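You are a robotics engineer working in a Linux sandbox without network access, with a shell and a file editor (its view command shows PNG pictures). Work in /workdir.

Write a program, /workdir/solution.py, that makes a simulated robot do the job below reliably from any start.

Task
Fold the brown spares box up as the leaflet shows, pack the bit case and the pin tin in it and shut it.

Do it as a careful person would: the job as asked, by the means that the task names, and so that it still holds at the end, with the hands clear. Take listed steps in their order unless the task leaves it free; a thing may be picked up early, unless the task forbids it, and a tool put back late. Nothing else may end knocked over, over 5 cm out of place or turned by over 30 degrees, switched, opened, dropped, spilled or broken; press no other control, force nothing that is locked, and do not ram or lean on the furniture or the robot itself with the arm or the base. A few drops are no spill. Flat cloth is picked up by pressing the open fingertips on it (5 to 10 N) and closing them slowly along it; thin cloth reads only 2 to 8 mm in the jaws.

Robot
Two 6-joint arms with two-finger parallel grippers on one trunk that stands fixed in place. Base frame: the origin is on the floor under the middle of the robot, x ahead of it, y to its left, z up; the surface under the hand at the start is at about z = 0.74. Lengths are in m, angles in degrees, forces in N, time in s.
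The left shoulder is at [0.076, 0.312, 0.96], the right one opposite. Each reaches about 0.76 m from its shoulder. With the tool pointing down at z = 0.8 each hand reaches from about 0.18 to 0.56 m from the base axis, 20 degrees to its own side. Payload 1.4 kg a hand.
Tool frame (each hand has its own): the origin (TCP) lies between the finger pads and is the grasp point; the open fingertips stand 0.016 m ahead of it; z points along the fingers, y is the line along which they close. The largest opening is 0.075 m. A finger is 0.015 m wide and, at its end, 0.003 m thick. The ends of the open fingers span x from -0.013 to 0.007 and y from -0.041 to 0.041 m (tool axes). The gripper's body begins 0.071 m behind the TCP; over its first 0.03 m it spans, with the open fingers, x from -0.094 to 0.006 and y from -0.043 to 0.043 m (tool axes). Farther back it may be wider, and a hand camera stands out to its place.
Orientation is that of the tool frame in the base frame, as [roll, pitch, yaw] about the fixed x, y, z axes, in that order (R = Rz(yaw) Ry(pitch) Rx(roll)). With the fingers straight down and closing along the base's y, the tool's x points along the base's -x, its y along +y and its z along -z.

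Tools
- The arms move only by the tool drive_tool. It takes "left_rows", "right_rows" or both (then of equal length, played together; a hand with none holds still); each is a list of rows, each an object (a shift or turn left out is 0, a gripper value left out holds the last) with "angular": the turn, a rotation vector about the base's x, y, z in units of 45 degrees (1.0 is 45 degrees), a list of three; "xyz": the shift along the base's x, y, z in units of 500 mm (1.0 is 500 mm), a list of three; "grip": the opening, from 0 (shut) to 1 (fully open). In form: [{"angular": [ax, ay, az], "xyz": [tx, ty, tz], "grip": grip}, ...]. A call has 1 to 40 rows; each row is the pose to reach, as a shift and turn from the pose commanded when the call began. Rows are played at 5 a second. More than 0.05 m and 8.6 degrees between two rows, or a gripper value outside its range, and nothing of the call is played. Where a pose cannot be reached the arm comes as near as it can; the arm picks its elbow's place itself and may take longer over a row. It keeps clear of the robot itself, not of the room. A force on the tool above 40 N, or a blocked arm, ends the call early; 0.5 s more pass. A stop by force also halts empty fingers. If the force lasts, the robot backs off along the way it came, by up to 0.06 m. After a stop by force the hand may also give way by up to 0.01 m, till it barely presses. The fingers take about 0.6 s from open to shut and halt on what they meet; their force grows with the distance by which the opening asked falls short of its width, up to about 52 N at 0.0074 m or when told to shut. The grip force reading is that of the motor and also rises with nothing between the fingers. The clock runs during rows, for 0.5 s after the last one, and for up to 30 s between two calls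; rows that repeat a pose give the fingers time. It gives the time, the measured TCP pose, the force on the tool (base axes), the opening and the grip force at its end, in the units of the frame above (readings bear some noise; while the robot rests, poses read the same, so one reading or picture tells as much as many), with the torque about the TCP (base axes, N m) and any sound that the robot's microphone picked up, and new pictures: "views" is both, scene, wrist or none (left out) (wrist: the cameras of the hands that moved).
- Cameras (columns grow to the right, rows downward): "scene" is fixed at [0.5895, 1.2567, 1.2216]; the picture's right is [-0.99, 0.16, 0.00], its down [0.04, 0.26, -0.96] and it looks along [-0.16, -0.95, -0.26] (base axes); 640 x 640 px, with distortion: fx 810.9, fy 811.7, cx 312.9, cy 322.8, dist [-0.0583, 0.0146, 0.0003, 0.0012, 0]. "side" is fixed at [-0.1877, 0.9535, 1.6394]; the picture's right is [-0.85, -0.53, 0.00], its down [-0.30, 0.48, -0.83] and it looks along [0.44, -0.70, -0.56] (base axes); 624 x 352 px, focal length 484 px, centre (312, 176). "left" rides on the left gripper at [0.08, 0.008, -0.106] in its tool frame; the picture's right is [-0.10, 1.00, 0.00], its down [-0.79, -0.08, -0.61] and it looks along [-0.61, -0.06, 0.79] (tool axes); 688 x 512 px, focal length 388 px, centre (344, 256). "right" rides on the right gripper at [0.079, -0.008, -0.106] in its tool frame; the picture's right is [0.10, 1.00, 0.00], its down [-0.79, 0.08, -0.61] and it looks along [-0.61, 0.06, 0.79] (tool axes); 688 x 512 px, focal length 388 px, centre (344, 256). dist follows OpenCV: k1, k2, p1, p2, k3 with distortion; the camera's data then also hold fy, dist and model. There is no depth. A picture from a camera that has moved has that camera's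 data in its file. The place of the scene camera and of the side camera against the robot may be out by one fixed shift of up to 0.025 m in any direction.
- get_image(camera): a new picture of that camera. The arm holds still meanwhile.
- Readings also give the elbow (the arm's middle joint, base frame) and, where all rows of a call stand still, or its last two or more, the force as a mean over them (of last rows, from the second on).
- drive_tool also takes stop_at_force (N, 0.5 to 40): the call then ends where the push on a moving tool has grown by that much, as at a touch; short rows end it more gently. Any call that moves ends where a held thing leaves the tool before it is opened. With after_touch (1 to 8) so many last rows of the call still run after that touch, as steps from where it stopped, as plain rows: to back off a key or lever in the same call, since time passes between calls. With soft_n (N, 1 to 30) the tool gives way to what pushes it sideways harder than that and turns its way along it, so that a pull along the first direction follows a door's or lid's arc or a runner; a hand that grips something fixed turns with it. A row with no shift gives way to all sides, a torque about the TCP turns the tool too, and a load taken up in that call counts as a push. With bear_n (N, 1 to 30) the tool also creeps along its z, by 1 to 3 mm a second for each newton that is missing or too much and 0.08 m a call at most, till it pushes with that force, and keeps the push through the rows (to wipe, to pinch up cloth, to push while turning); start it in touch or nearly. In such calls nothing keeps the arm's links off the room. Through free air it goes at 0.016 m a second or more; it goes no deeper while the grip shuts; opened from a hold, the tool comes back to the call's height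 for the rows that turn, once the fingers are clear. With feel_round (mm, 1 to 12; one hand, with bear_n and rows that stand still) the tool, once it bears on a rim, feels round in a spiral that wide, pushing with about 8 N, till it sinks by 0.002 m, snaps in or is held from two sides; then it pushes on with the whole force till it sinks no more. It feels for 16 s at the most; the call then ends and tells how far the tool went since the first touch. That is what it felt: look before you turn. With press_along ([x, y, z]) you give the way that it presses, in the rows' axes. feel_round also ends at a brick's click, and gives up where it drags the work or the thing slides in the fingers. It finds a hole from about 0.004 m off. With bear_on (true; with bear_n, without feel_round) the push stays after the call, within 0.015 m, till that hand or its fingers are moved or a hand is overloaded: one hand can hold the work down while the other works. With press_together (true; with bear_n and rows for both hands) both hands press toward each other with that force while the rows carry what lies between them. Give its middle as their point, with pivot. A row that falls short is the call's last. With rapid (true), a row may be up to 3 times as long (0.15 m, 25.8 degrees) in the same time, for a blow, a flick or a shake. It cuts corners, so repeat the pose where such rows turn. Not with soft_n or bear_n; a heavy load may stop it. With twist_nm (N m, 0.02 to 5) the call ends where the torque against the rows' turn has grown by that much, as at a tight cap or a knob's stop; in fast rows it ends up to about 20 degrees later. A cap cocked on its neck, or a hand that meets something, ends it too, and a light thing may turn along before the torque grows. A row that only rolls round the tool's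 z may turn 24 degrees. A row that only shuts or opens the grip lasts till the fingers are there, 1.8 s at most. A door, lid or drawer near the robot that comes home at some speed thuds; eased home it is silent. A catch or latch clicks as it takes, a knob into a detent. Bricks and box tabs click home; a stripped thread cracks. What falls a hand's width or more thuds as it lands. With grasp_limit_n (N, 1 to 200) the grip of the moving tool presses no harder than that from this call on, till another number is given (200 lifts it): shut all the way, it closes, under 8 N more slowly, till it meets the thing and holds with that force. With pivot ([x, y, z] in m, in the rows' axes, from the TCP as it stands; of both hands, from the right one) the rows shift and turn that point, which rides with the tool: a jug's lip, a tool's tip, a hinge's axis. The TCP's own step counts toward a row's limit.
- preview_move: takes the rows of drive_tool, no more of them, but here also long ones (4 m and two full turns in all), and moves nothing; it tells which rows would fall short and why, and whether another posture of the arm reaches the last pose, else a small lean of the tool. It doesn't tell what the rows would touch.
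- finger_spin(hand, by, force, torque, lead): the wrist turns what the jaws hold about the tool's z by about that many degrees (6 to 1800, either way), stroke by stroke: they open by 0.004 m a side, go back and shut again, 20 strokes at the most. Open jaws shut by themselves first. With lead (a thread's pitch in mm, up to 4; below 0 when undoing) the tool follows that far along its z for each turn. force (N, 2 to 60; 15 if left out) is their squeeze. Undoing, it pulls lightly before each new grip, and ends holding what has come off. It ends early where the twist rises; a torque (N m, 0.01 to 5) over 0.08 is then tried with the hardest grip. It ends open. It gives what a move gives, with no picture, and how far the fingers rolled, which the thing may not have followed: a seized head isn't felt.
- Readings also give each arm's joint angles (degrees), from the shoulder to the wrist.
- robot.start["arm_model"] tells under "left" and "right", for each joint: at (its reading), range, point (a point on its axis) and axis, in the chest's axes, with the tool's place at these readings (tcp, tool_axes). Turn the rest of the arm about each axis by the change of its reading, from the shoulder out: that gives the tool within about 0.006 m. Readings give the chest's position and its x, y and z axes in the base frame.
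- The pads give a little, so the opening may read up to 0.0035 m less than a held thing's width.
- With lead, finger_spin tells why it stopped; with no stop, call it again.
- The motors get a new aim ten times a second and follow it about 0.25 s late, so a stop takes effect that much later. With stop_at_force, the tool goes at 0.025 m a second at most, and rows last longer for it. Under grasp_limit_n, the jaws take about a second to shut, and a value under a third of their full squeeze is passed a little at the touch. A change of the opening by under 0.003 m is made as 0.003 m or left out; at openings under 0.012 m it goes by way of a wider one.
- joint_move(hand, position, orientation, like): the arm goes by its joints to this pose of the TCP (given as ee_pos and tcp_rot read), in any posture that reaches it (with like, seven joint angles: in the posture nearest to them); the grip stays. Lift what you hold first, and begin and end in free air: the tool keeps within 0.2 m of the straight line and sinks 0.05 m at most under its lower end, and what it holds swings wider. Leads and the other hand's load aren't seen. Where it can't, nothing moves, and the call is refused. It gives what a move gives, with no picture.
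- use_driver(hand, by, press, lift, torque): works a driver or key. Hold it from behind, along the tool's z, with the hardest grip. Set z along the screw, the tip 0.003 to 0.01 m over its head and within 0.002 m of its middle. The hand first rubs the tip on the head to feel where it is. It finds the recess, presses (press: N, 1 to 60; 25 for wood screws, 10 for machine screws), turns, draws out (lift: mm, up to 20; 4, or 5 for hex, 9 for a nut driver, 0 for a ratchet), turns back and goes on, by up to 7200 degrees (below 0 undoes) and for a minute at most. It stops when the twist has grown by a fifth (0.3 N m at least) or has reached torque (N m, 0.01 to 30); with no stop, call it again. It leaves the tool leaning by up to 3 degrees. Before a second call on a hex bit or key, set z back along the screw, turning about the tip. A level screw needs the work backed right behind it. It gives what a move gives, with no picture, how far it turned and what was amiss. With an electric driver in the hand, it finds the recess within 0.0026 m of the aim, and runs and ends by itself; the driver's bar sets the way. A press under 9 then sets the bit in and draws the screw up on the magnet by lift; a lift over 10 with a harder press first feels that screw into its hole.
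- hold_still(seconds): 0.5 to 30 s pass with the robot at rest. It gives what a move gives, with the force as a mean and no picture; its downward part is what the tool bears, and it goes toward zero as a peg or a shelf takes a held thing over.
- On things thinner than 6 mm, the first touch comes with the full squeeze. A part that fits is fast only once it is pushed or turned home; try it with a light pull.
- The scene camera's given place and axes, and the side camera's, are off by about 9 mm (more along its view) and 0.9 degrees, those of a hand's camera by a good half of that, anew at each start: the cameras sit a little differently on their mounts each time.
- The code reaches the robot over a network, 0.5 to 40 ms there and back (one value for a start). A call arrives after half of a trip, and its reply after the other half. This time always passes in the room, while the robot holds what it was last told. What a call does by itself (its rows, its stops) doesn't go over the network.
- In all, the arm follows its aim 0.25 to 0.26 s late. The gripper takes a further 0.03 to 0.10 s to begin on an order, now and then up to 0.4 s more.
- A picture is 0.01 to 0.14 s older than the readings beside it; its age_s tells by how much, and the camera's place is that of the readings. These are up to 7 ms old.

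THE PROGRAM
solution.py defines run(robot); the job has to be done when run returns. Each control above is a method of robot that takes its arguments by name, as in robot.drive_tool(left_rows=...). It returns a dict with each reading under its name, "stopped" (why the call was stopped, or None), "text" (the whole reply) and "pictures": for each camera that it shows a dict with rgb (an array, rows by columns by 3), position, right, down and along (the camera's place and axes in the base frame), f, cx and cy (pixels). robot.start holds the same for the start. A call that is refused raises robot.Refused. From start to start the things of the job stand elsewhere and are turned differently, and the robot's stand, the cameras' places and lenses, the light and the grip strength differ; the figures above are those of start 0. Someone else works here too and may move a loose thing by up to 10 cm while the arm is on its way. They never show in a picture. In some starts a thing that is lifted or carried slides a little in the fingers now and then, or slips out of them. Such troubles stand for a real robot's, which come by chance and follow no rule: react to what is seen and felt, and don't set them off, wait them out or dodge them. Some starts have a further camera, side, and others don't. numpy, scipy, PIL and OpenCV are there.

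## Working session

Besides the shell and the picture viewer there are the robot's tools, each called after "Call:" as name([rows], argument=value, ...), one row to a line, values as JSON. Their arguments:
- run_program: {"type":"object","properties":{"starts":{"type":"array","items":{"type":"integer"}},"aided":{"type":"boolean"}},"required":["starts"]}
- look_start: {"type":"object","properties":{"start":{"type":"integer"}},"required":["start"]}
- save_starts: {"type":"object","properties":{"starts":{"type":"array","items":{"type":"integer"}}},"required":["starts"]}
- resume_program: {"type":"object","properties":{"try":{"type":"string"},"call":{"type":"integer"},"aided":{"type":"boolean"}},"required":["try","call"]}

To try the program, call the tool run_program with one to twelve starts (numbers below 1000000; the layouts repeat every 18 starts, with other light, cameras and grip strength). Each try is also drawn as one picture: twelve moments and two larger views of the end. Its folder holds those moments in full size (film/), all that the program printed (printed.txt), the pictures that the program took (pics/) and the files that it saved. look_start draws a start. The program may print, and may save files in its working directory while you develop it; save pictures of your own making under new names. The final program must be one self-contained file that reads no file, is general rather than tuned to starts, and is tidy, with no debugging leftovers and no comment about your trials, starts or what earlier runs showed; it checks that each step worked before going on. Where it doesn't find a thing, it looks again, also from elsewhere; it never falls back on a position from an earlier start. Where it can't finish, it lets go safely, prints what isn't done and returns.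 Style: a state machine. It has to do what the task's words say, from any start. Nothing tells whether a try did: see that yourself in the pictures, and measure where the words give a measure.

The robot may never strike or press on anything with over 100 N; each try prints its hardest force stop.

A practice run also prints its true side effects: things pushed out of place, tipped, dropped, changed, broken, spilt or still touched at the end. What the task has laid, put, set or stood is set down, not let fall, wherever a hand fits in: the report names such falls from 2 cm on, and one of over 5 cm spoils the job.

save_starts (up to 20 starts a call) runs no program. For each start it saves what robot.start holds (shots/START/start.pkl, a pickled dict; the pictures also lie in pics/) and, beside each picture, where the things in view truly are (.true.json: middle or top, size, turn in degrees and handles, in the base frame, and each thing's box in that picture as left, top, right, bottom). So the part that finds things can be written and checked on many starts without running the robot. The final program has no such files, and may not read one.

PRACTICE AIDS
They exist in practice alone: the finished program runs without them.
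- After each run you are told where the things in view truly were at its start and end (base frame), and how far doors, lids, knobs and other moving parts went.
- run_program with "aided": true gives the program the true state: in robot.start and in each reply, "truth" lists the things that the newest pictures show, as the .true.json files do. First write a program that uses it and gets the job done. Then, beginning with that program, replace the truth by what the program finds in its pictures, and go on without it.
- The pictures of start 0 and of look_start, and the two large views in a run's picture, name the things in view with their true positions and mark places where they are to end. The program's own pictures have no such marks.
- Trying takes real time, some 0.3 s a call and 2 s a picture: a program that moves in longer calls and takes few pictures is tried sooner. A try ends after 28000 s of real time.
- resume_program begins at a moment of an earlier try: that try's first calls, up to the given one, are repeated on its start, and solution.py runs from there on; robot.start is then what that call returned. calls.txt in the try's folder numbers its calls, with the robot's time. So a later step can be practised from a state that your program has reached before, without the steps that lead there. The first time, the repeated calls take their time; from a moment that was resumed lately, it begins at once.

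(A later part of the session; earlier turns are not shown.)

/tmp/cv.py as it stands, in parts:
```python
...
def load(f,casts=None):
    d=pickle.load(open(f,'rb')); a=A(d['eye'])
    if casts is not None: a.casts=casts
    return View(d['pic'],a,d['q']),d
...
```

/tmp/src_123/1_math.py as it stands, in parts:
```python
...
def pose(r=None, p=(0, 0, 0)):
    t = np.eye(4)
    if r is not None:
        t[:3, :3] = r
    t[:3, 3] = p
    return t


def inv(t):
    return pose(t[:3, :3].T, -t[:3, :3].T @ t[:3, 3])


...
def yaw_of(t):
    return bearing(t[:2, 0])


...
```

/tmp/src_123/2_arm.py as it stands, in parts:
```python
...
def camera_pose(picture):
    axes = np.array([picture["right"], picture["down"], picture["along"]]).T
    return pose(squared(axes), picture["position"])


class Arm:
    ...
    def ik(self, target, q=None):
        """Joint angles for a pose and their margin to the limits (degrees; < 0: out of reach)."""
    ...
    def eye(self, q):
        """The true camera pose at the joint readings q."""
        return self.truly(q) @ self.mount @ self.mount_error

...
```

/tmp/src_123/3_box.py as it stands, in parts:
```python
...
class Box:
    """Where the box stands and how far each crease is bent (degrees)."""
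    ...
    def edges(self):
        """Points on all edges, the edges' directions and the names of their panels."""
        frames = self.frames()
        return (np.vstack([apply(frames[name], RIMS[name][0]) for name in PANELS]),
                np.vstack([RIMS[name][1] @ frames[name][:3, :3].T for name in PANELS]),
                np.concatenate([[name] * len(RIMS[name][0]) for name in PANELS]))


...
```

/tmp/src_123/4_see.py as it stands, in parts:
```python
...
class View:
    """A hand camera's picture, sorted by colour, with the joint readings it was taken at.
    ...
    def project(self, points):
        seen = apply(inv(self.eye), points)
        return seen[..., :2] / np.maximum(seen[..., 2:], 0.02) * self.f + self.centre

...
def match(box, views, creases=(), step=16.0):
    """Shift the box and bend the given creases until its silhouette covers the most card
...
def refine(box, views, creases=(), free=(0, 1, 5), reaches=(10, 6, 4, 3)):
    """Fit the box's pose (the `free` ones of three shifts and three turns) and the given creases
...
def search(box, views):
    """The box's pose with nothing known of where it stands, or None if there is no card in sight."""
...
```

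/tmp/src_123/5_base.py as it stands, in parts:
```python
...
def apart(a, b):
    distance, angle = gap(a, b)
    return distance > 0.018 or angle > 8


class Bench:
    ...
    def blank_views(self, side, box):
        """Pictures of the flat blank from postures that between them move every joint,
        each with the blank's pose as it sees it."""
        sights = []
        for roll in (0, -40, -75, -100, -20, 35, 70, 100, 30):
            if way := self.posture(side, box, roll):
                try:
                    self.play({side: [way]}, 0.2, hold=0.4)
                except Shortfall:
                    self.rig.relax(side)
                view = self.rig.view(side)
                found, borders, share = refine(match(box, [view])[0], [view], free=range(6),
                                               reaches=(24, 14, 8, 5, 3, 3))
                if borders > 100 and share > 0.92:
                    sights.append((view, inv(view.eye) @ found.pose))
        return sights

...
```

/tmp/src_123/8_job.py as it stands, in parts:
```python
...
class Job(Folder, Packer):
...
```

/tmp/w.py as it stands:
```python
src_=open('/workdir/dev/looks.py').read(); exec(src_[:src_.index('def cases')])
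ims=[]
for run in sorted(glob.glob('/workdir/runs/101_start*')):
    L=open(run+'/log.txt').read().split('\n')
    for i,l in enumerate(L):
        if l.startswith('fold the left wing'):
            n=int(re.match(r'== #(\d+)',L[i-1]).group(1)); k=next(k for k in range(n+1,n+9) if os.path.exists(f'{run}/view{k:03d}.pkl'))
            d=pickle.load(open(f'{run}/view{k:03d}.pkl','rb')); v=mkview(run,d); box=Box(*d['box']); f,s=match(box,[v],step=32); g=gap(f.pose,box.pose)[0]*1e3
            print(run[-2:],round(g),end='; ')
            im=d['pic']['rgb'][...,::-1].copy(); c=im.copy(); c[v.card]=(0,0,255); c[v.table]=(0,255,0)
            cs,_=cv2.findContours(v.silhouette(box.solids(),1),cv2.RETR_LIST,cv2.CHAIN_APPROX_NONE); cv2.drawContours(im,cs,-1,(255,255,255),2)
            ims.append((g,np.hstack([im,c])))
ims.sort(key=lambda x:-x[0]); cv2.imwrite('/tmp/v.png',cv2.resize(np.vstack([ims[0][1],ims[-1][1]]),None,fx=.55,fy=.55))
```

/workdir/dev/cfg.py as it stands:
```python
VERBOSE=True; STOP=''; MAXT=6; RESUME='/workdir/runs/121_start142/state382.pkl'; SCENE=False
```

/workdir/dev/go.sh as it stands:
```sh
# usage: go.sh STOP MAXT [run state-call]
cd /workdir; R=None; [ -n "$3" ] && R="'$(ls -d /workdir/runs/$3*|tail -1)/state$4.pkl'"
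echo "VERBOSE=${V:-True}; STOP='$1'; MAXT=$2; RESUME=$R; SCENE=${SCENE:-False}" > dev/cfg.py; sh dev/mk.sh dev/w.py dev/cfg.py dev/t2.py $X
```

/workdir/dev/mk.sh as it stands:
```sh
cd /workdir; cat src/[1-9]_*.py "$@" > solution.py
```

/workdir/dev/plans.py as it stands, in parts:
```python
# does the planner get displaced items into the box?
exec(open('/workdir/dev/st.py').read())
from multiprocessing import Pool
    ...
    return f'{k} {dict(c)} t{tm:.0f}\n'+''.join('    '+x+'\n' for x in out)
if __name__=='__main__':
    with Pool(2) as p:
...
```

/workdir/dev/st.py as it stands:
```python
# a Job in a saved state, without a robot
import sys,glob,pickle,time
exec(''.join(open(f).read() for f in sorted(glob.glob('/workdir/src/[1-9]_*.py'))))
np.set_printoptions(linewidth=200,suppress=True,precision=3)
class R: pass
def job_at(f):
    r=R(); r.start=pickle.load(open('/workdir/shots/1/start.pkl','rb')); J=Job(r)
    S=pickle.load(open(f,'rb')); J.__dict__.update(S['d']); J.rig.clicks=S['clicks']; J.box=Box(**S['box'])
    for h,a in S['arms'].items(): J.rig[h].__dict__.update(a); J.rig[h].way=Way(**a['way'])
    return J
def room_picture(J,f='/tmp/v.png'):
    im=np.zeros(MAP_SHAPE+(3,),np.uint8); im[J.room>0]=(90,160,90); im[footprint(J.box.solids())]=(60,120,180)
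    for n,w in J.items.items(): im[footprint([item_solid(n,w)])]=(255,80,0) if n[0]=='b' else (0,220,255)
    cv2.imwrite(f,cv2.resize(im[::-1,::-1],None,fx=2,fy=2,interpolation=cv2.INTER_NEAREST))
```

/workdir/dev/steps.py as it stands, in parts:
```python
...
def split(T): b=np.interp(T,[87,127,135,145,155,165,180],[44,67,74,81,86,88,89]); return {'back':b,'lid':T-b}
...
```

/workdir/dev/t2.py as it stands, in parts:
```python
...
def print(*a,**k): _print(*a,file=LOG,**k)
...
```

View /tmp/v.png

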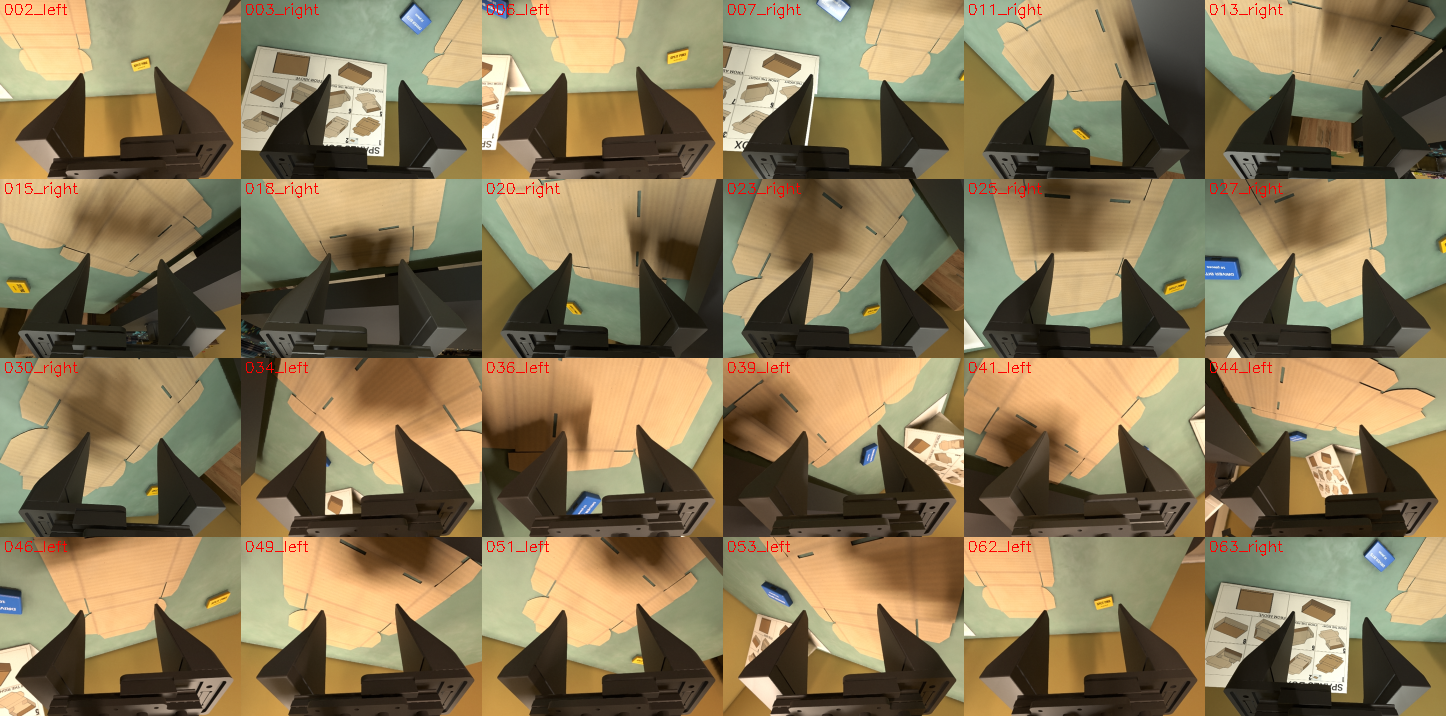

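```bash
cd /workdir; cat src/4_see.py; cat runs/123_start165/pics/034_left.json; ls shots | tr '\n' ' '
```

```text
# ---------------------------------------------------------------- seeing

COARSE = 4                          # pixels to a cell of the coarse search
CELL = 0.004                        # the table map's cell (m), ...
MAP_FROM, MAP_SHAPE = np.array([0.05, -0.6]), (210, 300)   # ... its first cell and its size
TABLE_HUE = np.array([-0.13, -0.17])                       # log(red / green) and log(blue / green) in white light
ITEMS = {"bit case": (74.0, 46.0, 18.0), "pin tin": (62.0, 42.0, 18.0)}


class View:
    """A hand camera's picture, sorted by colour, with the joint readings it was taken at.
    The camera's colour cast is taken from how it shows the green table."""

    def __init__(self, picture, arm, q):
        self.arm, self.q, self.eye = arm, q, arm.eye(q)
        self.f, self.centre = picture["f"], np.array([picture["cx"], picture["cy"]])
        red, green, blue = cv2.split(cv2.GaussianBlur(picture["rgb"].astype(np.float32), (0, 0), 0.9) + 4)
        warm, cool, lit = np.log(red / green), np.log(blue / green), np.maximum(red, np.maximum(green, blue))
        greenish = (warm < 0.02) & (cool > -0.6) & (warm + cool < -0.16) & (lit > 50)
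        if greenish.mean() > 0.05:
            arm.casts.append([np.median(warm[greenish]), np.median(cool[greenish])] - TABLE_HUE)
        cast = np.median(arm.casts, 0) if arm.casts else (0, 0)
        warm, cool = warm - cast[0], cool - cast[1]
        self.warmth = green * np.expm1(warm)
        self.table = (warm < -0.04) & (cool > -0.55) & (cool < 0.08) & (lit > 35)
        self.card = (warm > 0.115) & (cool > -0.12 - 2.1 * warm) & (cool < -0.12 - 0.6 * warm) & (lit > 55)
        self.colour = {"bit case": (cool > 0.16) & (warm < -0.08) & (lit > 40),
                       "pin tin": (cool < -0.95) & (cool < -3.2 * warm) & (warm > 0.03) & (lit > 60)}
        self.glare = ~self.table & (lit > np.median(lit[greenish] if greenish.any() else lit)) | (lit > 240)
        self.votes = cv2.resize(self.card.astype(np.float32) - self.table, None, fx=1 / COARSE, fy=1 / COARSE,
                                interpolation=cv2.INTER_AREA)
        self.votes *= self.table_behind()

    def table_behind(self):
        """The coarse cells that have the table's map for a background; the room beyond it may look like card."""
        pixels = (np.indices(self.votes.shape)[::-1].reshape(2, -1).T + 0.5) * COARSE
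        cells = (self.unproject(pixels, 0)[:, :2] - MAP_FROM) / CELL
        return ((cells > 0) & (cells < MAP_SHAPE)).all(1).reshape(self.votes.shape)

    def project(self, points):
        seen = apply(inv(self.eye), points)
        return seen[..., :2] / np.maximum(seen[..., 2:], 0.02) * self.f + self.centre

    def silhouette(self, solids, scale):
        mask = np.zeros([round(n * scale) for n in self.table.shape], np.uint8)
        pixels = np.round(((self.project(np.vstack(solids)) + 0.5) * scale - 0.5) * 16).astype(np.int32)
        for corners in np.split(pixels, np.cumsum([len(solid) for solid in solids])[:-1]):
            cv2.fillConvexPoly(mask, cv2.convexHull(corners), 1, shift=4)
        return mask

    def sample(self, image, pixels, scale=1):
        at = (pixels + 0.5) * scale - 0.5
        return map_coordinates(image.astype(np.float32), [at[..., 1], at[..., 0]], order=1)

    def mapped(self, mask, height=0.0):
        """A mask of the picture as a map of the level plane so high above the table."""
        cells = MAP_FROM + np.moveaxis(np.indices(MAP_SHAPE), 0, -1) * CELL
        return self.sample(mask, self.project(np.dstack([cells, np.full(MAP_SHAPE, TABLE + height)]))) > 0.5

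    def unproject(self, pixels, height):
        rays = np.c_[(pixels - self.centre) / self.f, np.ones(len(pixels))] @ self.eye[:3, :3].T
        return self.eye[:3, 3] + rays * (TABLE + height - self.eye[2, 3]) / np.minimum(rays[:, 2:], -0.05)


def match(box, views, creases=(), step=16.0):
    """Shift the box and bend the given creases until its silhouette covers the most card
    and the least table. Gives the box and its score."""
    expected = box

    def score(trial):
        solids = trial.solids()
        covered = sum(view.votes[view.silhouette(solids, 1 / COARSE) > 0].sum() for view in views)
        return covered - sum(min(abs(trial[name] - expected[name]), 30) for name in creases)

    best = score(box)
    while step > 1.5:
        middle = np.vstack(box.solids()).mean(0)
        trials = []
        for s in (step, -step):
            trials += [box.at(pose(p=axis * s * MM) @ box.pose) for axis in (X, Y)]
            trials += [box.at(about(middle, Z, s / 2) @ box.pose)]
            trials += [box.bent({name: np.clip(box[name] + k * s, 0, 105)}) for name in creases for k in (1, 4)]
        scores = [score(trial) for trial in trials]
        if max(scores) > best:
            box, best = trials[np.argmax(scores)], max(scores)
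        else:
            step /= 2
    return box, best


def outline_errors(view, box, reach):
    """Seek the border between card and table within `reach` pixels of the box's outline.
    Gives the edge points, their panels, their normals in the picture and the borders' distances."""
    points, directions, names = box.edges()
    pixels = view.project(points)
    along = view.project(points + directions * MM) - pixels
    normals = along[:, ::-1] * (1, -1) / (np.linalg.norm(along, axis=1, keepdims=True) + 1e-9)
    mask = view.silhouette(box.solids(), 2)
    outward = view.sample(mask, pixels - 1.2 * normals, 2) - view.sample(mask, pixels + 1.2 * normals, 2)
    keep = (np.abs(outward) > 0.7) & (pixels > 4).all(1) & (pixels < np.array(view.table.shape[::-1]) - 5).all(1)
    normals = normals * np.sign(outward)[:, None]
    points, names, pixels, normals = points[keep], names[keep], pixels[keep], normals[keep]

    steps = np.arange(-reach - 1.5, reach + 1.6, 0.5)
    profile = view.sample(view.warmth, pixels[:, None] + steps[:, None] * normals[:, None])
    drop, steps = profile[:, :-4] - profile[:, 4:], steps[2:-2]
    i = np.clip((drop * np.exp(-0.5 * (steps / reach) ** 2)).argmax(1), 1, len(steps) - 2)
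    before, peak, after = (drop[np.arange(len(i)), i + k] for k in (-1, 0, 1))
    errors = steps[i] + 0.25 * np.clip((before - after) / np.minimum(before - 2 * peak + after, -1e-6), -2, 2)
    found = pixels + errors[:, None] * normals
    good = ((peak > 9) & (view.sample(view.table, found + 3 * normals) > 0.5)
            & (view.sample(view.card, found - 3 * normals) + view.sample(view.card, found - 6 * normals) > 0.5))
    return points[good], names[good], normals[good], errors[good]


def refine(box, views, creases=(), free=(0, 1, 5), reaches=(10, 6, 4, 3)):
    """Fit the box's pose (the `free` ones of three shifts and three turns) and the given creases
    to the borders seen. Gives the box, the number of borders and the share of them that it meets."""
    expected, errors = box, np.zeros(0)
    stiffness = np.r_[np.array([1 / 0.02] * 3 + [1 / 0.1] * 3)[list(free)], [1 / 0.02] * len(creases)] ** 2
    for reach in reaches:
        frames, origin, rates, errors = box.frames(), box.pose[:3, 3], [], []
        for view in views:
            points, names, normals, error = outline_errors(view, box, reach)
            seen = apply(inv(view.eye), points)
            slope = np.c_[normals, -(normals * seen[:, :2]).sum(1) / seen[:, 2]] * view.f / seen[:, 2:]
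            slope = slope @ view.eye[:3, :3].T
            columns = [np.c_[slope, np.cross(points - origin, slope)][:, free]]
            for name in creases:
                _, point, axis, _ = PANELS[name]
                lever = points - apply(frames[name], np.r_[point, CARD / 2] * MM)
                moves = np.isin(names, [panel for panel in PANELS if name in lineage(panel)])
                columns.append((moves * (np.cross(lever, slope) @ frames[name][:3, :3] @ axis))[:, None])
            rates.append(np.hstack(columns))
            errors.append(error)
        rates, errors = np.vstack(rates), np.concatenate(errors)
        if len(errors) < 30:
            return box, len(errors), 0.0
        pull = np.r_[np.zeros(len(free)), [np.radians(expected[name] - box[name]) for name in creases]]
        change = np.zeros(len(pull))
        for _ in range(6):
            weights = 1 / (1 + ((errors - rates @ change) / (reach / 3)) ** 2)
            change = np.linalg.solve(rates.T * weights @ rates + np.diag(stiffness),
                                     rates.T @ (weights * errors) + stiffness * pull)
        errors = errors - rates @ change
        motion = np.zeros(6)
        motion[list(free)] = change[:len(free)]
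        box = box.at(pose(expm(motion[3:]) @ box.pose[:3, :3], origin + motion[:3]))
        box = box.bent({name: box[name] + np.degrees(d) for name, d in zip(creases, change[len(free):])})
    return box, len(errors), np.mean(np.abs(errors) < 2.5)


def fitted(guesses, views, creases):
    """The best of the guesses, matched and refined."""
    placed = [match(guess, views)[0] for guess in guesses]
    box = max((match(guess, views, creases) for guess in guesses + placed), key=lambda found: found[1])[0]
    return refine(box, views, creases)


def search(box, views):
    """The box's pose with nothing known of where it stands, or None if there is no card in sight."""
    seen = [(view.mapped(view.card), view.mapped(view.table)) for view in views]
    cells = sum(card.astype(int) - table for card, table in seen) > 0
    cells[round((0.68 - MAP_FROM[0]) / CELL):] = False
    cells = cv2.morphologyEx(cells.astype(np.uint8), cv2.MORPH_OPEN, np.ones((9, 9), np.uint8))
    count, _, stats, middles = cv2.connectedComponentsWithStats(cells)
    if count < 2:
        return None
    middle = MAP_FROM + middles[1 + stats[1:, cv2.CC_STAT_AREA].argmax()][::-1] * CELL
    offset = pose(p=-np.vstack(box.at(np.eye(4)).solids()).mean(0) * (1, 1, 0))
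    return max((match(box.at(on_table(*middle, yaw) @ offset), views, step=32) for yaw in range(0, 360, 45)),
               key=lambda found: found[1])[0]


def patches(colour, glare):
    """The outlines (pixels) of a colour's patches, each without and with the glare that adjoins it."""
    for mask in (colour, colour | glare):
        mask = cv2.morphologyEx(mask.astype(np.uint8), cv2.MORPH_OPEN, np.ones((2, 2), np.uint8))
        labels = cv2.connectedComponents(cv2.dilate(mask, np.ones((9, 9), np.uint8)))[1] * mask
        for label in 1 + np.flatnonzero(np.bincount(labels[colour])[1:] >= 150):
            yield cv2.convexHull(np.argwhere(labels == label)[:, ::-1].astype(np.float32))[:, 0]


def find_item(name, view):
    """The pose of an item lying on the table (x along its length) and how far its
    outline is from the item's size (mm), or None."""
    length, width, height = ITEMS[name]
    found = []
    for pixels in patches(view.colour[name], view.glare):
        top, waist = ((view.unproject(pixels, h * MM)[:, :2] / MM).astype(np.float32) for h in (height, height / 2))
        area, overlap = cv2.intersectConvexConvex(top, waist)
        if area > 0.3 * length * width:
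            middle, size, yaw = cv2.minAreaRect(overlap)
            misfit = abs(max(size) - length) + abs(min(size) - width)
            found.append((on_table(*np.array(middle) * MM, yaw + 90 * (size[0] < size[1])), misfit))
    return min(found, key=lambda item: item[1], default=None)


def item_solid(name, where):
    length, width, height = ITEMS[name]
    return apply(where, np.array(list(product((-length / 2, length / 2), (-width / 2, width / 2), (0, height)))) * MM)


def footprint(solids):
    """The table map's cells under the solids."""
    cells = np.zeros(MAP_SHAPE, np.uint8)
    for solid in solids:
        corners = np.round((solid[:, 1::-1] - MAP_FROM[::-1]) / CELL).astype(np.int32)
        cv2.fillConvexPoly(cells, cv2.convexHull(corners), 1)
    return cells > 0


def distance_to(cells):
    """Each cell's distance to the given ones (m); negative among them."""
    outside, inside = (cv2.distanceTransform(mask.astype(np.uint8), cv2.DIST_L2, 5) for mask in (~cells, cells))
    return np.clip(outside - inside, -1e3, 1e3) * CELL


def look_up(table_map, points):
    return map_coordinates(table_map, ((points[:, :2] - MAP_FROM) / CELL).T, order=1, mode="nearest")


{"position": [0.261, 0.2184, 0.9347], "right": [0.7622, 0.5573, -0.3295], "down": [0.5968, -0.4075, 0.6912], "along": [0.251, -0.7234, -0.6431], "f": 387.7, "cx": 344.0, "cy": 256.0, "age_s": 0.046}0 1 10 11 12 13 14 15 16 17 2 22 23 24 25 26 27 28 29 3 31 32 34 35 36 37 38 39 4 40 41 42 5 6 7 8 9 
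```

Call:
save_starts(starts=[165,155])

```text
shots/165: start.pkl, pics/000_scene.true.json, pics/000_right.true.json, pics/000_left.true.json, pics/000_side.true.json
shots/155: start.pkl, pics/000_scene.true.json, pics/000_right.true.json, pics/000_left.true.json, pics/000_side.true.json
```

```bash
cd /workdir; cat > /tmp/cal.py <<'E'
import sys,json; sys.path.insert(0,'/workdir/dev')
from st import *
def pic(f):
    d=json.load(open(f[:-4]+'.json')); d['rgb']=cv2.imread(f)[:,:,::-1].copy(); return d
def views_of(run,start):
    r=R(); r.start=pickle.load(open(f'/workdir/shots/{start}/start.pkl','rb')); J=Job(r); out=[]
    for f in sorted(glob.glob(f'/workdir/runs/{run}/pics/*.png')):
        n,side=f.split('/')[-1][:-4].split('_')
        if int(n)==0 or int(n)>175: continue
        p=pic(f); arm=J.rig[side]; q=arm.ik(camera_pose(p)@inv(arm.mount))[0]
        out.append((int(n),side,View(p,arm,q),p))
    return J,out
if __name__=='__main__':
    J,vs=views_of('123_start165',165)
    box=search(Box(np.eye(4)),[v[2] for v in vs[:4]]); print(box.pose[:2,3],yaw_of(box.pose))
    ims=[]
    for n,side,v,p in vs[4:]:
        m=match(box,[v])[0]
        found,b,s=refine(m,[v],free=range(6),reaches=(24,14,8,5,3,3))
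        print(n,side,b,round(s,2),'ok' if b>100 and s>.92 else '--',np.round(np.median(v.arm.casts,0),2))
        if side=='left' and len(ims)<12:
            im=p['rgb'][:,:,::-1].copy()//2; im[v.card,2]+=120; im[v.table,1]+=120
            for x,y in v.project(found.edges()[0]).astype(int): cv2.circle(im,(int(x),int(y)),1,(255,255,255),-1)
            cv2.putText(im,f'{n} {b} {s:.2f}',(3,30),0,1,(0,255,255),2); ims.append(cv2.resize(im,None,fx=.5,fy=.5,interpolation=cv2.INTER_AREA))
    cv2.imwrite('/tmp/v.png',np.vstack([np.hstack(ims[i:i+4]) for i in (0,4,8)]))
E
python3 /tmp/cal.py
```

```text
[0.258 0.081] -5.000000000000001
11 right 247 1.0 ok [-0.02 -0.02]
13 right 195 0.99 ok [-0.02 -0.02]
15 right 178 1.0 ok [-0.02 -0.02]
18 right 111 1.0 ok [-0.02 -0.02]
20 right 157 0.99 ok [-0.02 -0.02]
23 right 240 1.0 ok [-0.02 -0.02]
25 right 184 1.0 ok [-0.02 -0.02]
27 right 206 1.0 ok [-0.02 -0.02]
30 right 245 1.0 ok [-0.02 -0.02]
34 left 69 0.97 -- [ 0.11 -0.07]
36 left 43 0.93 -- [ 0.11 -0.07]
39 left 54 1.0 -- [ 0.11 -0.07]
41 left 88 1.0 -- [ 0.11 -0.07]
44 left 106 1.0 ok [ 0.11 -0.07]
46 left 139 1.0 ok [ 0.11 -0.07]
49 left 35 0.94 -- [ 0.11 -0.07]
51 left 43 0.93 -- [ 0.11 -0.07]
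53 left 92 1.0 -- [ 0.11 -0.07]
62 left 27 0.0 -- [ 0.11 -0.07]
63 right 142 1.0 ok [-0.02 -0.02]
65 left 5 0.0 -- [ 0.11 -0.07]
66 right 219 1.0 ok [-0.02 -0.02]
70 right 117 1.0 ok [-0.02 -0.02]
73 right 105 0.9 -- [-0.02 -0.02]
75 right 122 1.0 ok [-0.02 -0.02]
77 right 178 0.99 ok [-0.02 -0.02]
80 right 190 1.0 ok [-0.02 -0.02]
82 right 293 1.0 ok [-0.02 -0.02]
84 right 127 1.0 ok [-0.02 -0.02]
87 right 242 1.0 ok [-0.02 -0.02]
89 right 228 1.0 ok [-0.02 -0.02]
93 left 112 1.0 ok [ 0.11 -0.07]
95 left 60 0.98 -- [ 0.11 -0.07]
98 left 108 1.0 ok [ 0.11 -0.07]
100 left 0 0.0 -- [ 0.11 -0.07]
103 left 165 1.0 ok [ 0.11 -0.07]
105 left 172 1.0 ok [ 0.11 -0.07]
107 left 61 0.85 -- [ 0.11 -0.07]
110 left 49 0.98 -- [ 0.11 -0.07]
112 left 105 1.0 ok [ 0.11 -0.07]
120 left 147 1.0 ok [ 0.11 -0.07]
121 right 144 1.0 ok [-0.02 -0.02]
124 left 171 1.0 ok [ 0.11 -0.07]
125 right 223 1.0 ok [-0.02 -0.02]
128 right 173 1.0 ok [-0.02 -0.02]
131 right 159 1.0 ok [-0.02 -0.02]
133 right 152 1.0 ok [-0.02 -0.02]
135 right 154 0.99 ok [-0.02 -0.02]
137 right 96 1.0 -- [-0.02 -0.02]
140 right 272 1.0 ok [-0.02 -0.02]
142 right 174 1.0 ok [-0.02 -0.02]
144 right 182 0.99 ok [-0.02 -0.02]
147 right 263 1.0 ok [-0.02 -0.02]
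150 left 110 1.0 ok [ 0.11 -0.07]
153 left 111 1.0 ok [ 0.11 -0.07]
155 left 24 0.0 -- [ 0.11 -0.07]
157 left 43 0.67 -- [ 0.11 -0.07]
159 left 71 1.0 -- [ 0.11 -0.07]
162 left 130 1.0 ok [ 0.11 -0.07]
164 left 78 1.0 -- [ 0.11 -0.07]
166 left 144 1.0 ok [ 0.11 -0.07]
168 left 165 1.0 ok [ 0.11 -0.07]
171 left 105 1.0 ok [ 0.11 -0.07]
172 right 143 1.0 ok [-0.02 -0.02]
174 left 6 0.0 -- [ 0.11 -0.07]
175 right 222 1.0 ok [-0.02 -0.02]
```

View /tmp/v.png

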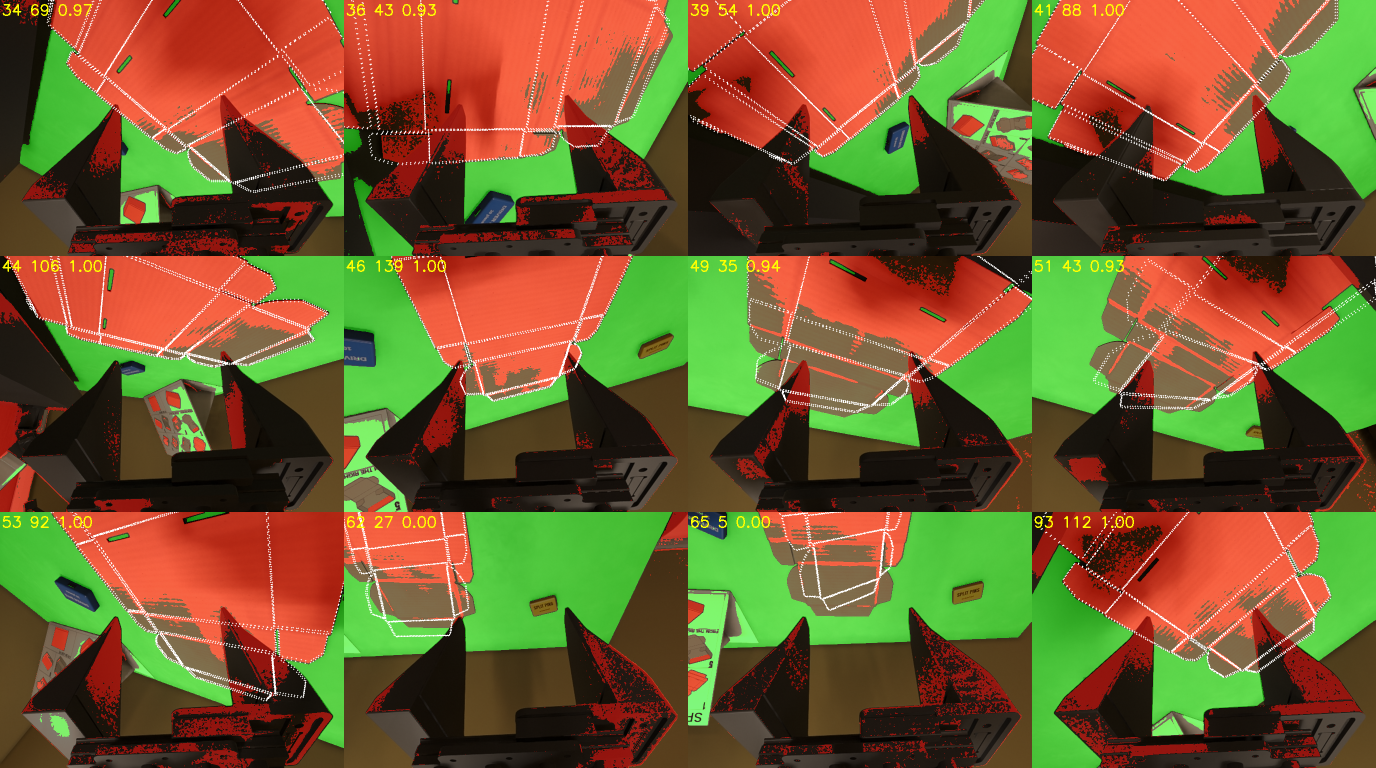

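```bash
cd /workdir; python3 - <<'E'
import cv2,numpy as np
for f,pts in (('065_left',[(300,150),(320,100),(300,40),(480,120),(30,330),(100,100)]),('051_left',[(180,200),(200,120),(400,100),(60,150)]),('036_left',[(580,150),(520,200),(400,80)])):
    im=cv2.imread(f'runs/123_start165/pics/{f}.png')[:,:,::-1].astype(float)
    for x,y in pts:
        p=im[y-2:y+3,x-2:x+3].reshape(-1,3).mean(0)+4
        print(f,x,y,p.round(),np.round([np.log(p[0]/p[1])-.11,np.log(p[2]/p[1])+.07],2))
E
ls runs/*/view*.pkl | wc -l; cat dev/looks.py | head -40
```

```text
065_left 300 150 [258. 220. 152.] [ 0.05 -0.3 ]
065_left 320 100 [258. 205. 142.] [ 0.12 -0.3 ]
065_left 300 40 [259. 208. 142.] [ 0.11 -0.31]
065_left 480 120 [168. 170. 134.] [-0.12 -0.16]
065_left 30 330 [201. 150.  97.] [ 0.18 -0.36]
065_left 100 100 [189. 193. 153.] [-0.14 -0.16]
051_left 180 200 [258. 211. 147.] [ 0.09 -0.29]
051_left 200 120 [258. 205. 143.] [ 0.12 -0.29]
051_left 400 100 [169. 122.  77.] [ 0.22 -0.39]
051_left 60 150 [199. 204. 161.] [-0.14 -0.17]
036_left 580 150 [258. 213. 148.] [ 0.08 -0.3 ]
036_left 520 200 [258. 209. 142.] [ 0.1  -0.32]
036_left 400 80 [256. 197. 134.] [ 0.15 -0.32]
9944
# offline evaluation of look(): python3 dev/looks.py runglob...
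import sys,glob,pickle,re,os,time
src=''.join(open(f).read() for f in sorted(glob.glob('/workdir/src/[1-9]_*.py'))); exec(src)
NAMES={'front':'front wall','top':'wall top','inner':'inner wall','back':'back wall','flap':'lid flap','left wing':'left lid wing','right wing':'right lid wing'}
class FA:
    def __init__(s,e,casts=None): s.e=e; s.casts=[] if casts is None else casts
    def eye(s,q): return s.e
CASTS={}
def mkview(run,d):
    key=run,d['side']
    if key not in CASTS:
        CASTS[key]=[]
        for f in sorted(glob.glob(run+'/view*.pkl'))[:12]:
            e=pickle.load(open(f,'rb'))
            if e['side']==d['side']: View(e['pic'],FA(e['eye'],CASTS[key]),e['q'])
    return View(d['pic'],FA(d['eye'],CASTS[key]),d['q'])
def short(n): return ''.join(w[0] for w in n.split()) if ' ' in n else n
def cases(pats):
  for run in sorted(sum((glob.glob(f'/workdir/runs/{p}*') for p in pats),[])):
    if not os.path.exists(run+'/log.txt'): continue
    last=None
    for l in open(run+'/log.txt'):
        if l[0] not in ' =' and not l.startswith(('cal','off')): last=l.strip()
        m=re.match(r'  #(\d+) t=\d+ saw',l)
        if not m: continue
        n=int(m.group(1)); ds=[]
        while os.path.exists(f'{run}/view{n:03d}.pkl') and len(ds)<2: ds.insert(0,pickle.load(open(f'{run}/view{n:03d}.pkl','rb'))); n-=1
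        if len(ds)<2 or ds[-1]['off'] is None: continue
        box=Box(*ds[0]['box']); lid={k:box[k] for k in('back','lid')}
        side='left' if 'left' in last else 'right'
        exp={} 
        if last.startswith('lift'): exp={side+' side':18}
        elif 'side up' in last: exp={side+' side':77}
        elif 'ears' in last: exp={side+' side':78,side+' front ear':88,side+' back ear':88}
        elif 'front up' in last: exp={'front':45}
        elif 'roll' in last: exp={"front": 88, "top": 85, "inner": 95, "left side": 88, "right side": 88}
        elif 'back up' in last: exp={'back':44,'lid':1}
        elif 'crease' in last: exp={**lid,'lid':31}
        elif 'wing' in last: exp={**lid,side+' wing':89}
        elif 'flap' in last: exp={**lid,'flap':61}
```

```bash
cd /workdir; cat > /tmp/casts.py <<'E'
import glob,cv2,numpy as np,re
seen={}
for run in sorted(glob.glob('runs/*_start*')):
    n=int(run.split('start')[1])
    if n in seen: continue
    o=[]
    for side in('left','right'):
        fs=[f for f in sorted(glob.glob(f'{run}/pics/*_{side}.png')) if not f.split('/')[-1].startswith('000')][:8]
        if len(fs)<8 or int(fs[0].split('/')[-1].split('_')[0])>10: break
        c=[];cl=[]
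        for f in fs:
            b,g,r=cv2.split(cv2.GaussianBlur(cv2.imread(f).astype(np.float32),(0,0),.9)+4)
            w,k,l=np.log(r/g),np.log(b/g),np.maximum(r,np.maximum(g,b))
            m=(w<.02)&(k>-.6)&(w+k<-.16)&(l>50)
            if m.mean()>.05: c.append([np.median(w[m])+.13,np.median(k[m])+.17])
            cl.append((r>255).mean())
        o.append((*np.median(c,0),np.max(cl)))
    if len(o)==2: seen[n]=o
A=np.array([(n,i,*o) for n,oo in seen.items() for i,o in enumerate(oo)])
np.set_printoptions(suppress=True,precision=2,linewidth=150)
print(len(A),A[:,2:].mean(0),A[:,2:].std(0))
for c in(2,3,4): print(A[np.argsort(A[:,c])][[0,1,2,-5,-4,-3,-2,-1]])
E
python3 /tmp/casts.py
```

```text
202 [-0.02  0.02  0.02] [0.04 0.04 0.04]
[[ 48.     1.    -0.15   0.14   0.  ]
 [ 78.     0.    -0.13   0.11   0.  ]
 [124.     1.    -0.12   0.11   0.  ]
 [ 73.     0.     0.06  -0.01   0.  ]
 [130.     0.     0.06   0.02   0.1 ]
 [ 33.     1.     0.07  -0.07   0.  ]
 [ 87.     0.     0.1    0.     0.01]
 [165.     0.     0.11  -0.07   0.18]]
[[159.     1.     0.02  -0.1    0.05]
 [ 92.     0.     0.05  -0.07   0.  ]
 [165.     0.     0.11  -0.07   0.18]
 [ 57.     0.    -0.04   0.1    0.  ]
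 [124.     1.    -0.12   0.11   0.  ]
 [ 78.     0.    -0.13   0.11   0.  ]
 [137.     0.    -0.07   0.12   0.  ]
 [ 48.     1.    -0.15   0.14   0.  ]]
[[  0.     1.     0.01  -0.06   0.  ]
 [ 12.     0.     0.01  -0.02   0.  ]
 [ 22.     0.    -0.05  -0.     0.  ]
 [169.     1.     0.    -0.03   0.17]
 [165.     0.     0.11  -0.07   0.18]
 [104.     0.     0.01   0.03   0.2 ]
 [130.     1.     0.01   0.02   0.23]
 [ 94.     1.     0.01   0.04   0.24]]
```

```bash
cd /workdir; sed -n 40,80p dev/looks.py; ls -d runs/*start130 runs/*start104 runs/*start94 runs/*start169 runs/*start87; cat dev/it.py | head -40; nproc
```

```text
        elif 'flap' in last: exp={**lid,'flap':61}
        elif 'shut' in last: exp={**swing(180),'flap':87}
        yield run,m.group(1),last,box,exp,ds
def truthof(ds):
    T=ds[-1]['truth']; b=T['B']; return ds[-1]['off']@on_table(*b['centre'][:2],b['yaw']+90),lambda n:T.get('B '+NAMES.get(n,n),{}).get('now',0)
if __name__=='__main__':
  for run,n,last,box,exp,ds in cases(sys.argv[1:]):
    views=[mkview(run,d) for d in ds]; run=run[14:17]; P,ang=truthof(ds); t0=time.time()
    b,borders,share=fitted([box.bent(exp),box] if exp else [box],views,exp)
    d=inv(b.pose)@P; bad=max([abs(b[k]-ang(k)) for k in exp if k not in('top','inner')]+[0])
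    print(run,n,last[:22].ljust(22),'[%.0f %.0f %.0f]'%(*(d[:2,3]*1000),yaw_of(d)),borders,round(share,2),' '.join(f'{short(k)}={b[k]:.0f}/{ang(k):.0f}' for k in exp),'%.1fs'%(time.time()-t0),'<<<<'*int(bad>7))
runs/103_start87
runs/103_start94
runs/105_start104
runs/114_start130
runs/114_start169
runs/115_start130
# item views: it.py RUN name n...
import sys; A=sys.argv[1:]; __name__='x'; exec(open('/workdir/dev/looks.py').read())
np.set_printoptions(linewidth=200,suppress=True,precision=1)
run=glob.glob(f'/workdir/runs/{A[0]}*')[0]; name={'b':'bit case','p':'pin tin'}[A[1]]; ims=[]
for n in A[2:]:
    d=pickle.load(open(f'{run}/view{int(n):03d}.pkl','rb')); v=mkview(run,d); f=find_item(name,v); t=d['truth'].get(name)
    print(n,d['side'],f and (f[0][:2,3]*1e3,round(yaw_of(f[0])),round(f[1],1)),t and (apply(d['off'],t['centre'])*1e3,t['yaw']))
    im=d['pic']['rgb'][...,::-1].copy(); m=im.copy(); m[v.colour[name]]=(255,0,255); ims.append(np.vstack([im,m]))
cv2.imwrite('/tmp/v.png',cv2.resize(np.hstack(ims),None,fx=min(1,1.9/len(ims)),fy=min(1,1.9/len(ims)),interpolation=cv2.INTER_AREA))
2
```

```bash
cd /workdir; python3 dev/looks.py 103_start87 103_start94 105_start104 114_start130 114_start169 > /tmp/before.txt 2>&1
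python3 - <<'E'
def sub(f,a,b):
    s=open(f).read(); assert s.count(a)==1,(f,a,s.count(a)); open(f,'w').write(s.replace(a,b))
f='src/4_see.py'
sub(f,'''    The camera's colour cast is taken from how it shows the green table."""''','''    The camera's colour cast is taken from how it shows the green table.
    Where its red is clipped, only the blue tells the colours apart."""''')
sub(f,'''        warm, cool = warm - cast[0], cool - cast[1]
''','''        warm, cool, clipped = warm - cast[0], cool - cast[1], red > 255
''')
sub(f,"(cool < 0.08) & (lit > 35)\n","(cool < 0.08) & (lit > 35) & ~clipped\n")
sub(f,'''(cool < -0.12 - 0.6 * warm) & (lit > 55)
''','''(cool < -0.12 - 0.6 * warm) & (lit > 55)
        self.card |= clipped & (cool > -0.5) & (cool < -0.16)
''')
sub(f,"(warm > 0.03) & (lit > 60)}","((warm > 0.03) | clipped) & (lit > 60)}")
f='src/5_base.py'
sub(f,'''        sights = []
        for roll in (0, -40, -75, -100, -20, 35, 70, 100, 30):
            if way''','''        sights, rolls = [], (0, -40, -75, -100, -20, 35, 70, 100, 30)
        for count, roll in enumerate(rolls * 2):
            if count >= len(rolls) and len(sights) >= 7:
                break
            if way''')
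E
python3 dev/looks.py 103_start87 103_start94 105_start104 114_start130 114_start169 > /tmp/after.txt 2>&1
paste -d'\n' <(sed 's/ [0-9.]*s / /' /tmp/before.txt) <(sed 's/ [0-9.]*s / /' /tmp/after.txt) | awk 'NR%2{a=$0;next} a!=$0{print a; print $0}' | cut -c1-110 | tail -60; python3 /tmp/cal.py | grep left | tr '\n' ';' | sed 's/\[ 0.11 -0.07\]//g'
```

```text
103 80 move the pin tin out o [1 -1 -0] 454 1.0  
103 80 move the pin tin out o [1 -1 -0] 482 0.99  
103 92 put the box in place   [1 -1 -0] 454 0.86  
103 92 put the box in place   [1 -1 -0] 483 0.83  
103 104 put the box in place   [1 -2 0] 494 0.85  
103 104 put the box in place   [2 -2 -0] 508 0.85  
103 114 lift the left side     [-0 -2 -0] 445 0.9 ls=15/14 
103 114 lift the left side     [0 -3 -0] 494 0.91 ls=14/14 
103 124 fold the left side up  [0 -1 -0] 421 1.0 ls=78/77 
103 124 fold the left side up  [0 -1 -0] 464 1.0 ls=78/77 
103 134 lift the right side    [1 -4 -0] 445 0.93 rs=17/14 
103 134 lift the right side    [2 -4 -0] 464 0.89 rs=17/14 
103 144 fold the right side up [-0 -2 -0] 354 0.84 rs=81/78 
103 144 fold the right side up [-0 -2 -0] 429 0.81 rs=81/78 
103 163 fold the left ears in  [1 -1 -0] 413 0.94 ls=76/78 lfe=85/86 lbe=93/91 
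103 163 fold the left ears in  [2 -1 -1] 464 0.94 ls=77/78 lfe=86/86 lbe=91/91 
103 182 fold the right ears in [1 -2 -0] 386 0.92 rs=81/78 rfe=88/86 rbe=90/93 
103 182 fold the right ears in [1 -2 -1] 493 0.91 rs=81/78 rfe=88/86 rbe=90/93 
103 200 fold the front up      [1 -2 -0] 419 0.87 front=51/50 
103 200 fold the front up      [1 -2 -0] 425 0.86 front=51/50 
103 230 roll the front over un [-1 -3 0] 316 0.99 front=87/89 top=85/81 inner=95/98 ls=90/89 rs=90/89 
103 230 roll the front over un [0 -4 0] 415 0.99 front=89/89 top=85/81 inner=95/98 ls=90/89 rs=90/89 
103 241 put the box in place   [-2 -3 -0] 335 0.83  
103 241 put the box in place   [-2 -3 -0] 387 0.79  
105 66 move the pin tin out o [0 1 0] 488 0.94  
105 66 move the pin tin out o [0 1 0] 522 0.94  
105 78 put the box in place   [1 1 0] 480 1.0  
105 78 put the box in place   [1 1 0] 520 0.98  
105 88 lift the left side     [-0 -1 0] 469 0.99 ls=15/17 
105 88 lift the left side     [-0 -1 0] 503 0.99 ls=15/17 
105 98 fold the left side up  [-2 1 0] 442 0.93 ls=81/77 
105 98 fold the left side up  [-2 1 0] 477 0.95 ls=81/77 
105 108 lift the right side    [1 -0 -0] 463 0.91 rs=15/14 
105 108 lift the right side    [1 -0 -0] 477 0.91 rs=15/14 
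105 118 fold the right side up [-0 0 -0] 430 1.0 rs=84/78 
105 118 fold the right side up [-0 0 -0] 434 1.0 rs=84/78 
105 137 fold the left ears in  [0 1 -0] 427 0.99 ls=80/78 lfe=85/84 lbe=91/92 
105 137 fold the left ears in  [0 2 -0] 474 0.96 ls=80/78 lfe=85/84 lbe=91/92 
105 156 fold the right ears in [-0 1 -0] 484 1.0 rs=84/78 rfe=88/87 rbe=91/92 
105 156 fold the right ears in [-0 1 -0] 500 1.0 rs=84/78 rfe=88/87 rbe=91/92 
105 174 fold the front up      [-0 1 -1] 445 0.98 front=48/47 
105 174 fold the front up      [-0 1 -1] 460 0.97 front=48/47 
105 201 roll the front over un [-0 -0 -1] 415 1.0 front=90/89 top=85/81 inner=95/98 ls=92/89 rs=93/89 
105 201 roll the front over un [-0 -0 -1] 434 1.0 front=90/89 top=85/81 inner=95/98 ls=92/89 rs=93/89 
114 80 move the pin tin out o [1 -0 0] 499 0.94  
114 80 move the pin tin out o [1 -0 0] 503 0.94  
114 89 put the box in place   [2 -1 0] 472 0.94  
114 89 put the box in place   [2 -1 0] 485 0.94  
114 101 put the box in place   [2 -1 1] 457 0.91  
114 101 put the box in place   [2 -1 1] 498 0.91  
114 122 fold the left side up  [0 -1 1] 436 1.0 ls=82/78 
114 122 fold the left side up  [0 -1 0] 458 1.0 ls=82/78 
114 132 lift the right side    [2 -3 0] 444 0.94 rs=17/14 
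114 132 lift the right side    [2 -3 0] 457 0.95 rs=17/14 
114 162 fold the left ears in  [2 -1 0] 416 0.98 ls=81/78 lfe=85/85 lbe=91/92 
114 162 fold the left ears in  [2 -1 0] 466 0.95 ls=81/78 lfe=85/85 lbe=91/92 
114 226 roll the front over un [-0 -2 1] 435 1.0 front=89/89 top=85/80 inner=95/98 ls=92/89 rs=91/89 
114 226 roll the front over un [-0 -2 1] 445 0.99 front=89/89 top=85/80 inner=95/98 ls=92/89 rs=91/89 
114 237 put the box in place   [-1 -2 0] 435 0.81  
114 237 put the box in place   [-1 -2 0] 443 0.82  
34 left 173 1.0 ok ;36 left 119 0.98 ok ;39 left 122 1.0 ok ;41 left 149 1.0 ok ;44 left 200 1.0 ok ;46 left 176 1.0 ok ;49 left 210 1.0 ok ;51 left 246 1.0 ok ;53 left 180 1.0 ok ;62 left 207 1.0 ok ;65 left 236 1.0 ok ;93 left 203 1.0 ok ;95 left 109 1.0 ok ;98 left 153 1.0 ok ;100 left 66 1.0 -- ;103 left 206 1.0 ok ;105 left 172 1.0 ok ;107 left 170 1.0 ok ;110 left 238 1.0 ok ;112 left 185 1.0 ok ;120 left 204 1.0 ok ;124 left 233 1.0 ok ;150 left 210 1.0 ok ;153 left 118 1.0 ok ;155 left 114 0.99 ok ;157 left 149 1.0 ok ;159 left 152 1.0 ok ;162 left 170 1.0 ok ;164 left 121 1.0 ok ;166 left 156 1.0 ok ;168 left 196 1.0 ok ;171 left 220 1.0 ok ;174 left 251 1.0 ok ;
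```

View /tmp/v.png

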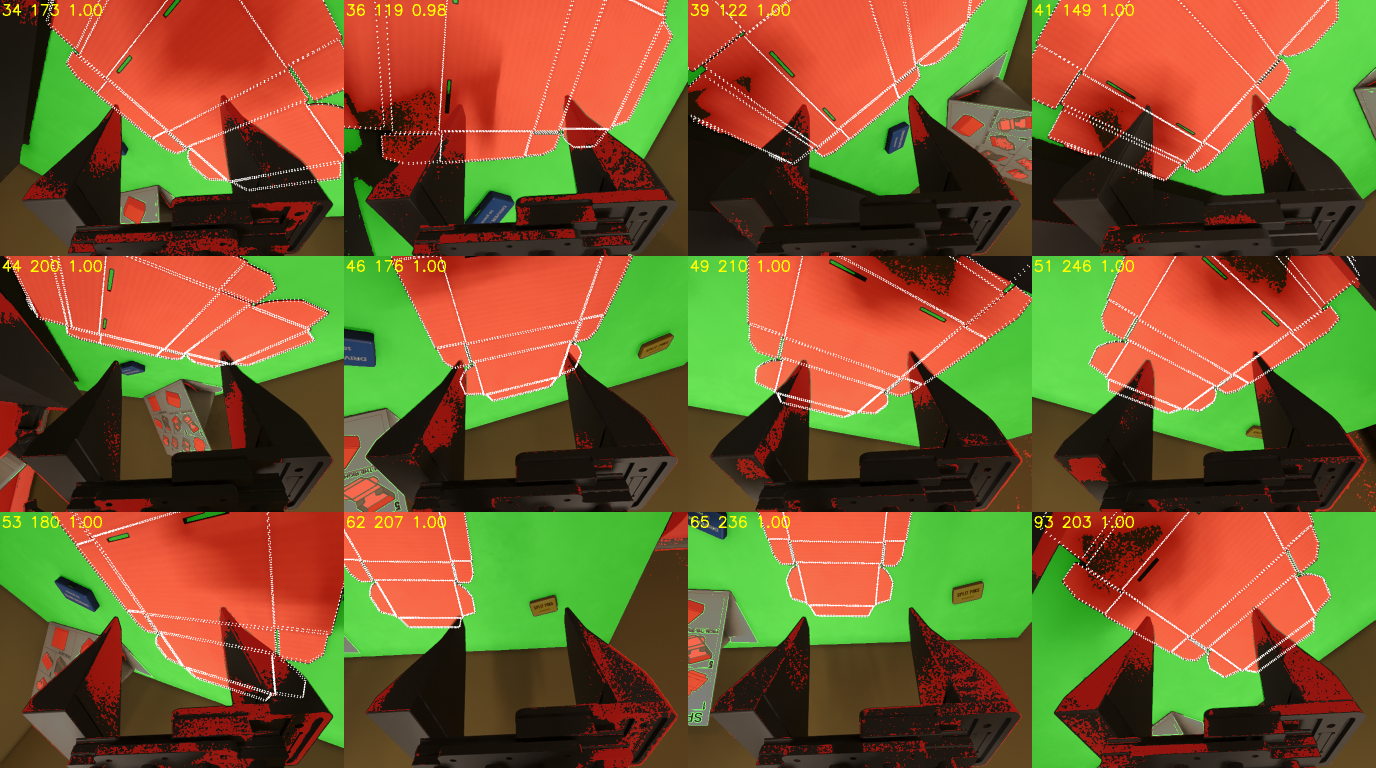

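```bash
cd /workdir; python3 - <<'E'
import glob,cv2,numpy as np
rows=[]
for s in (159,164):
    fs=sorted(glob.glob(f'runs/123_start{s}/pics/*_left.png'))[-4:]
    ims=[cv2.resize(cv2.imread(f),None,fx=.5,fy=.5,interpolation=cv2.INTER_AREA) for f in fs]
    for im,f in zip(ims,fs): cv2.putText(im,f'{s} '+f.split('/')[-1][:-4],(3,14),0,.5,(0,0,255),1)
    rows.append(np.hstack(ims))
cv2.imwrite('/tmp/v.png',np.vstack(rows))
E
V=True sh dev/go.sh '' 12
```

```text
(no output)
```

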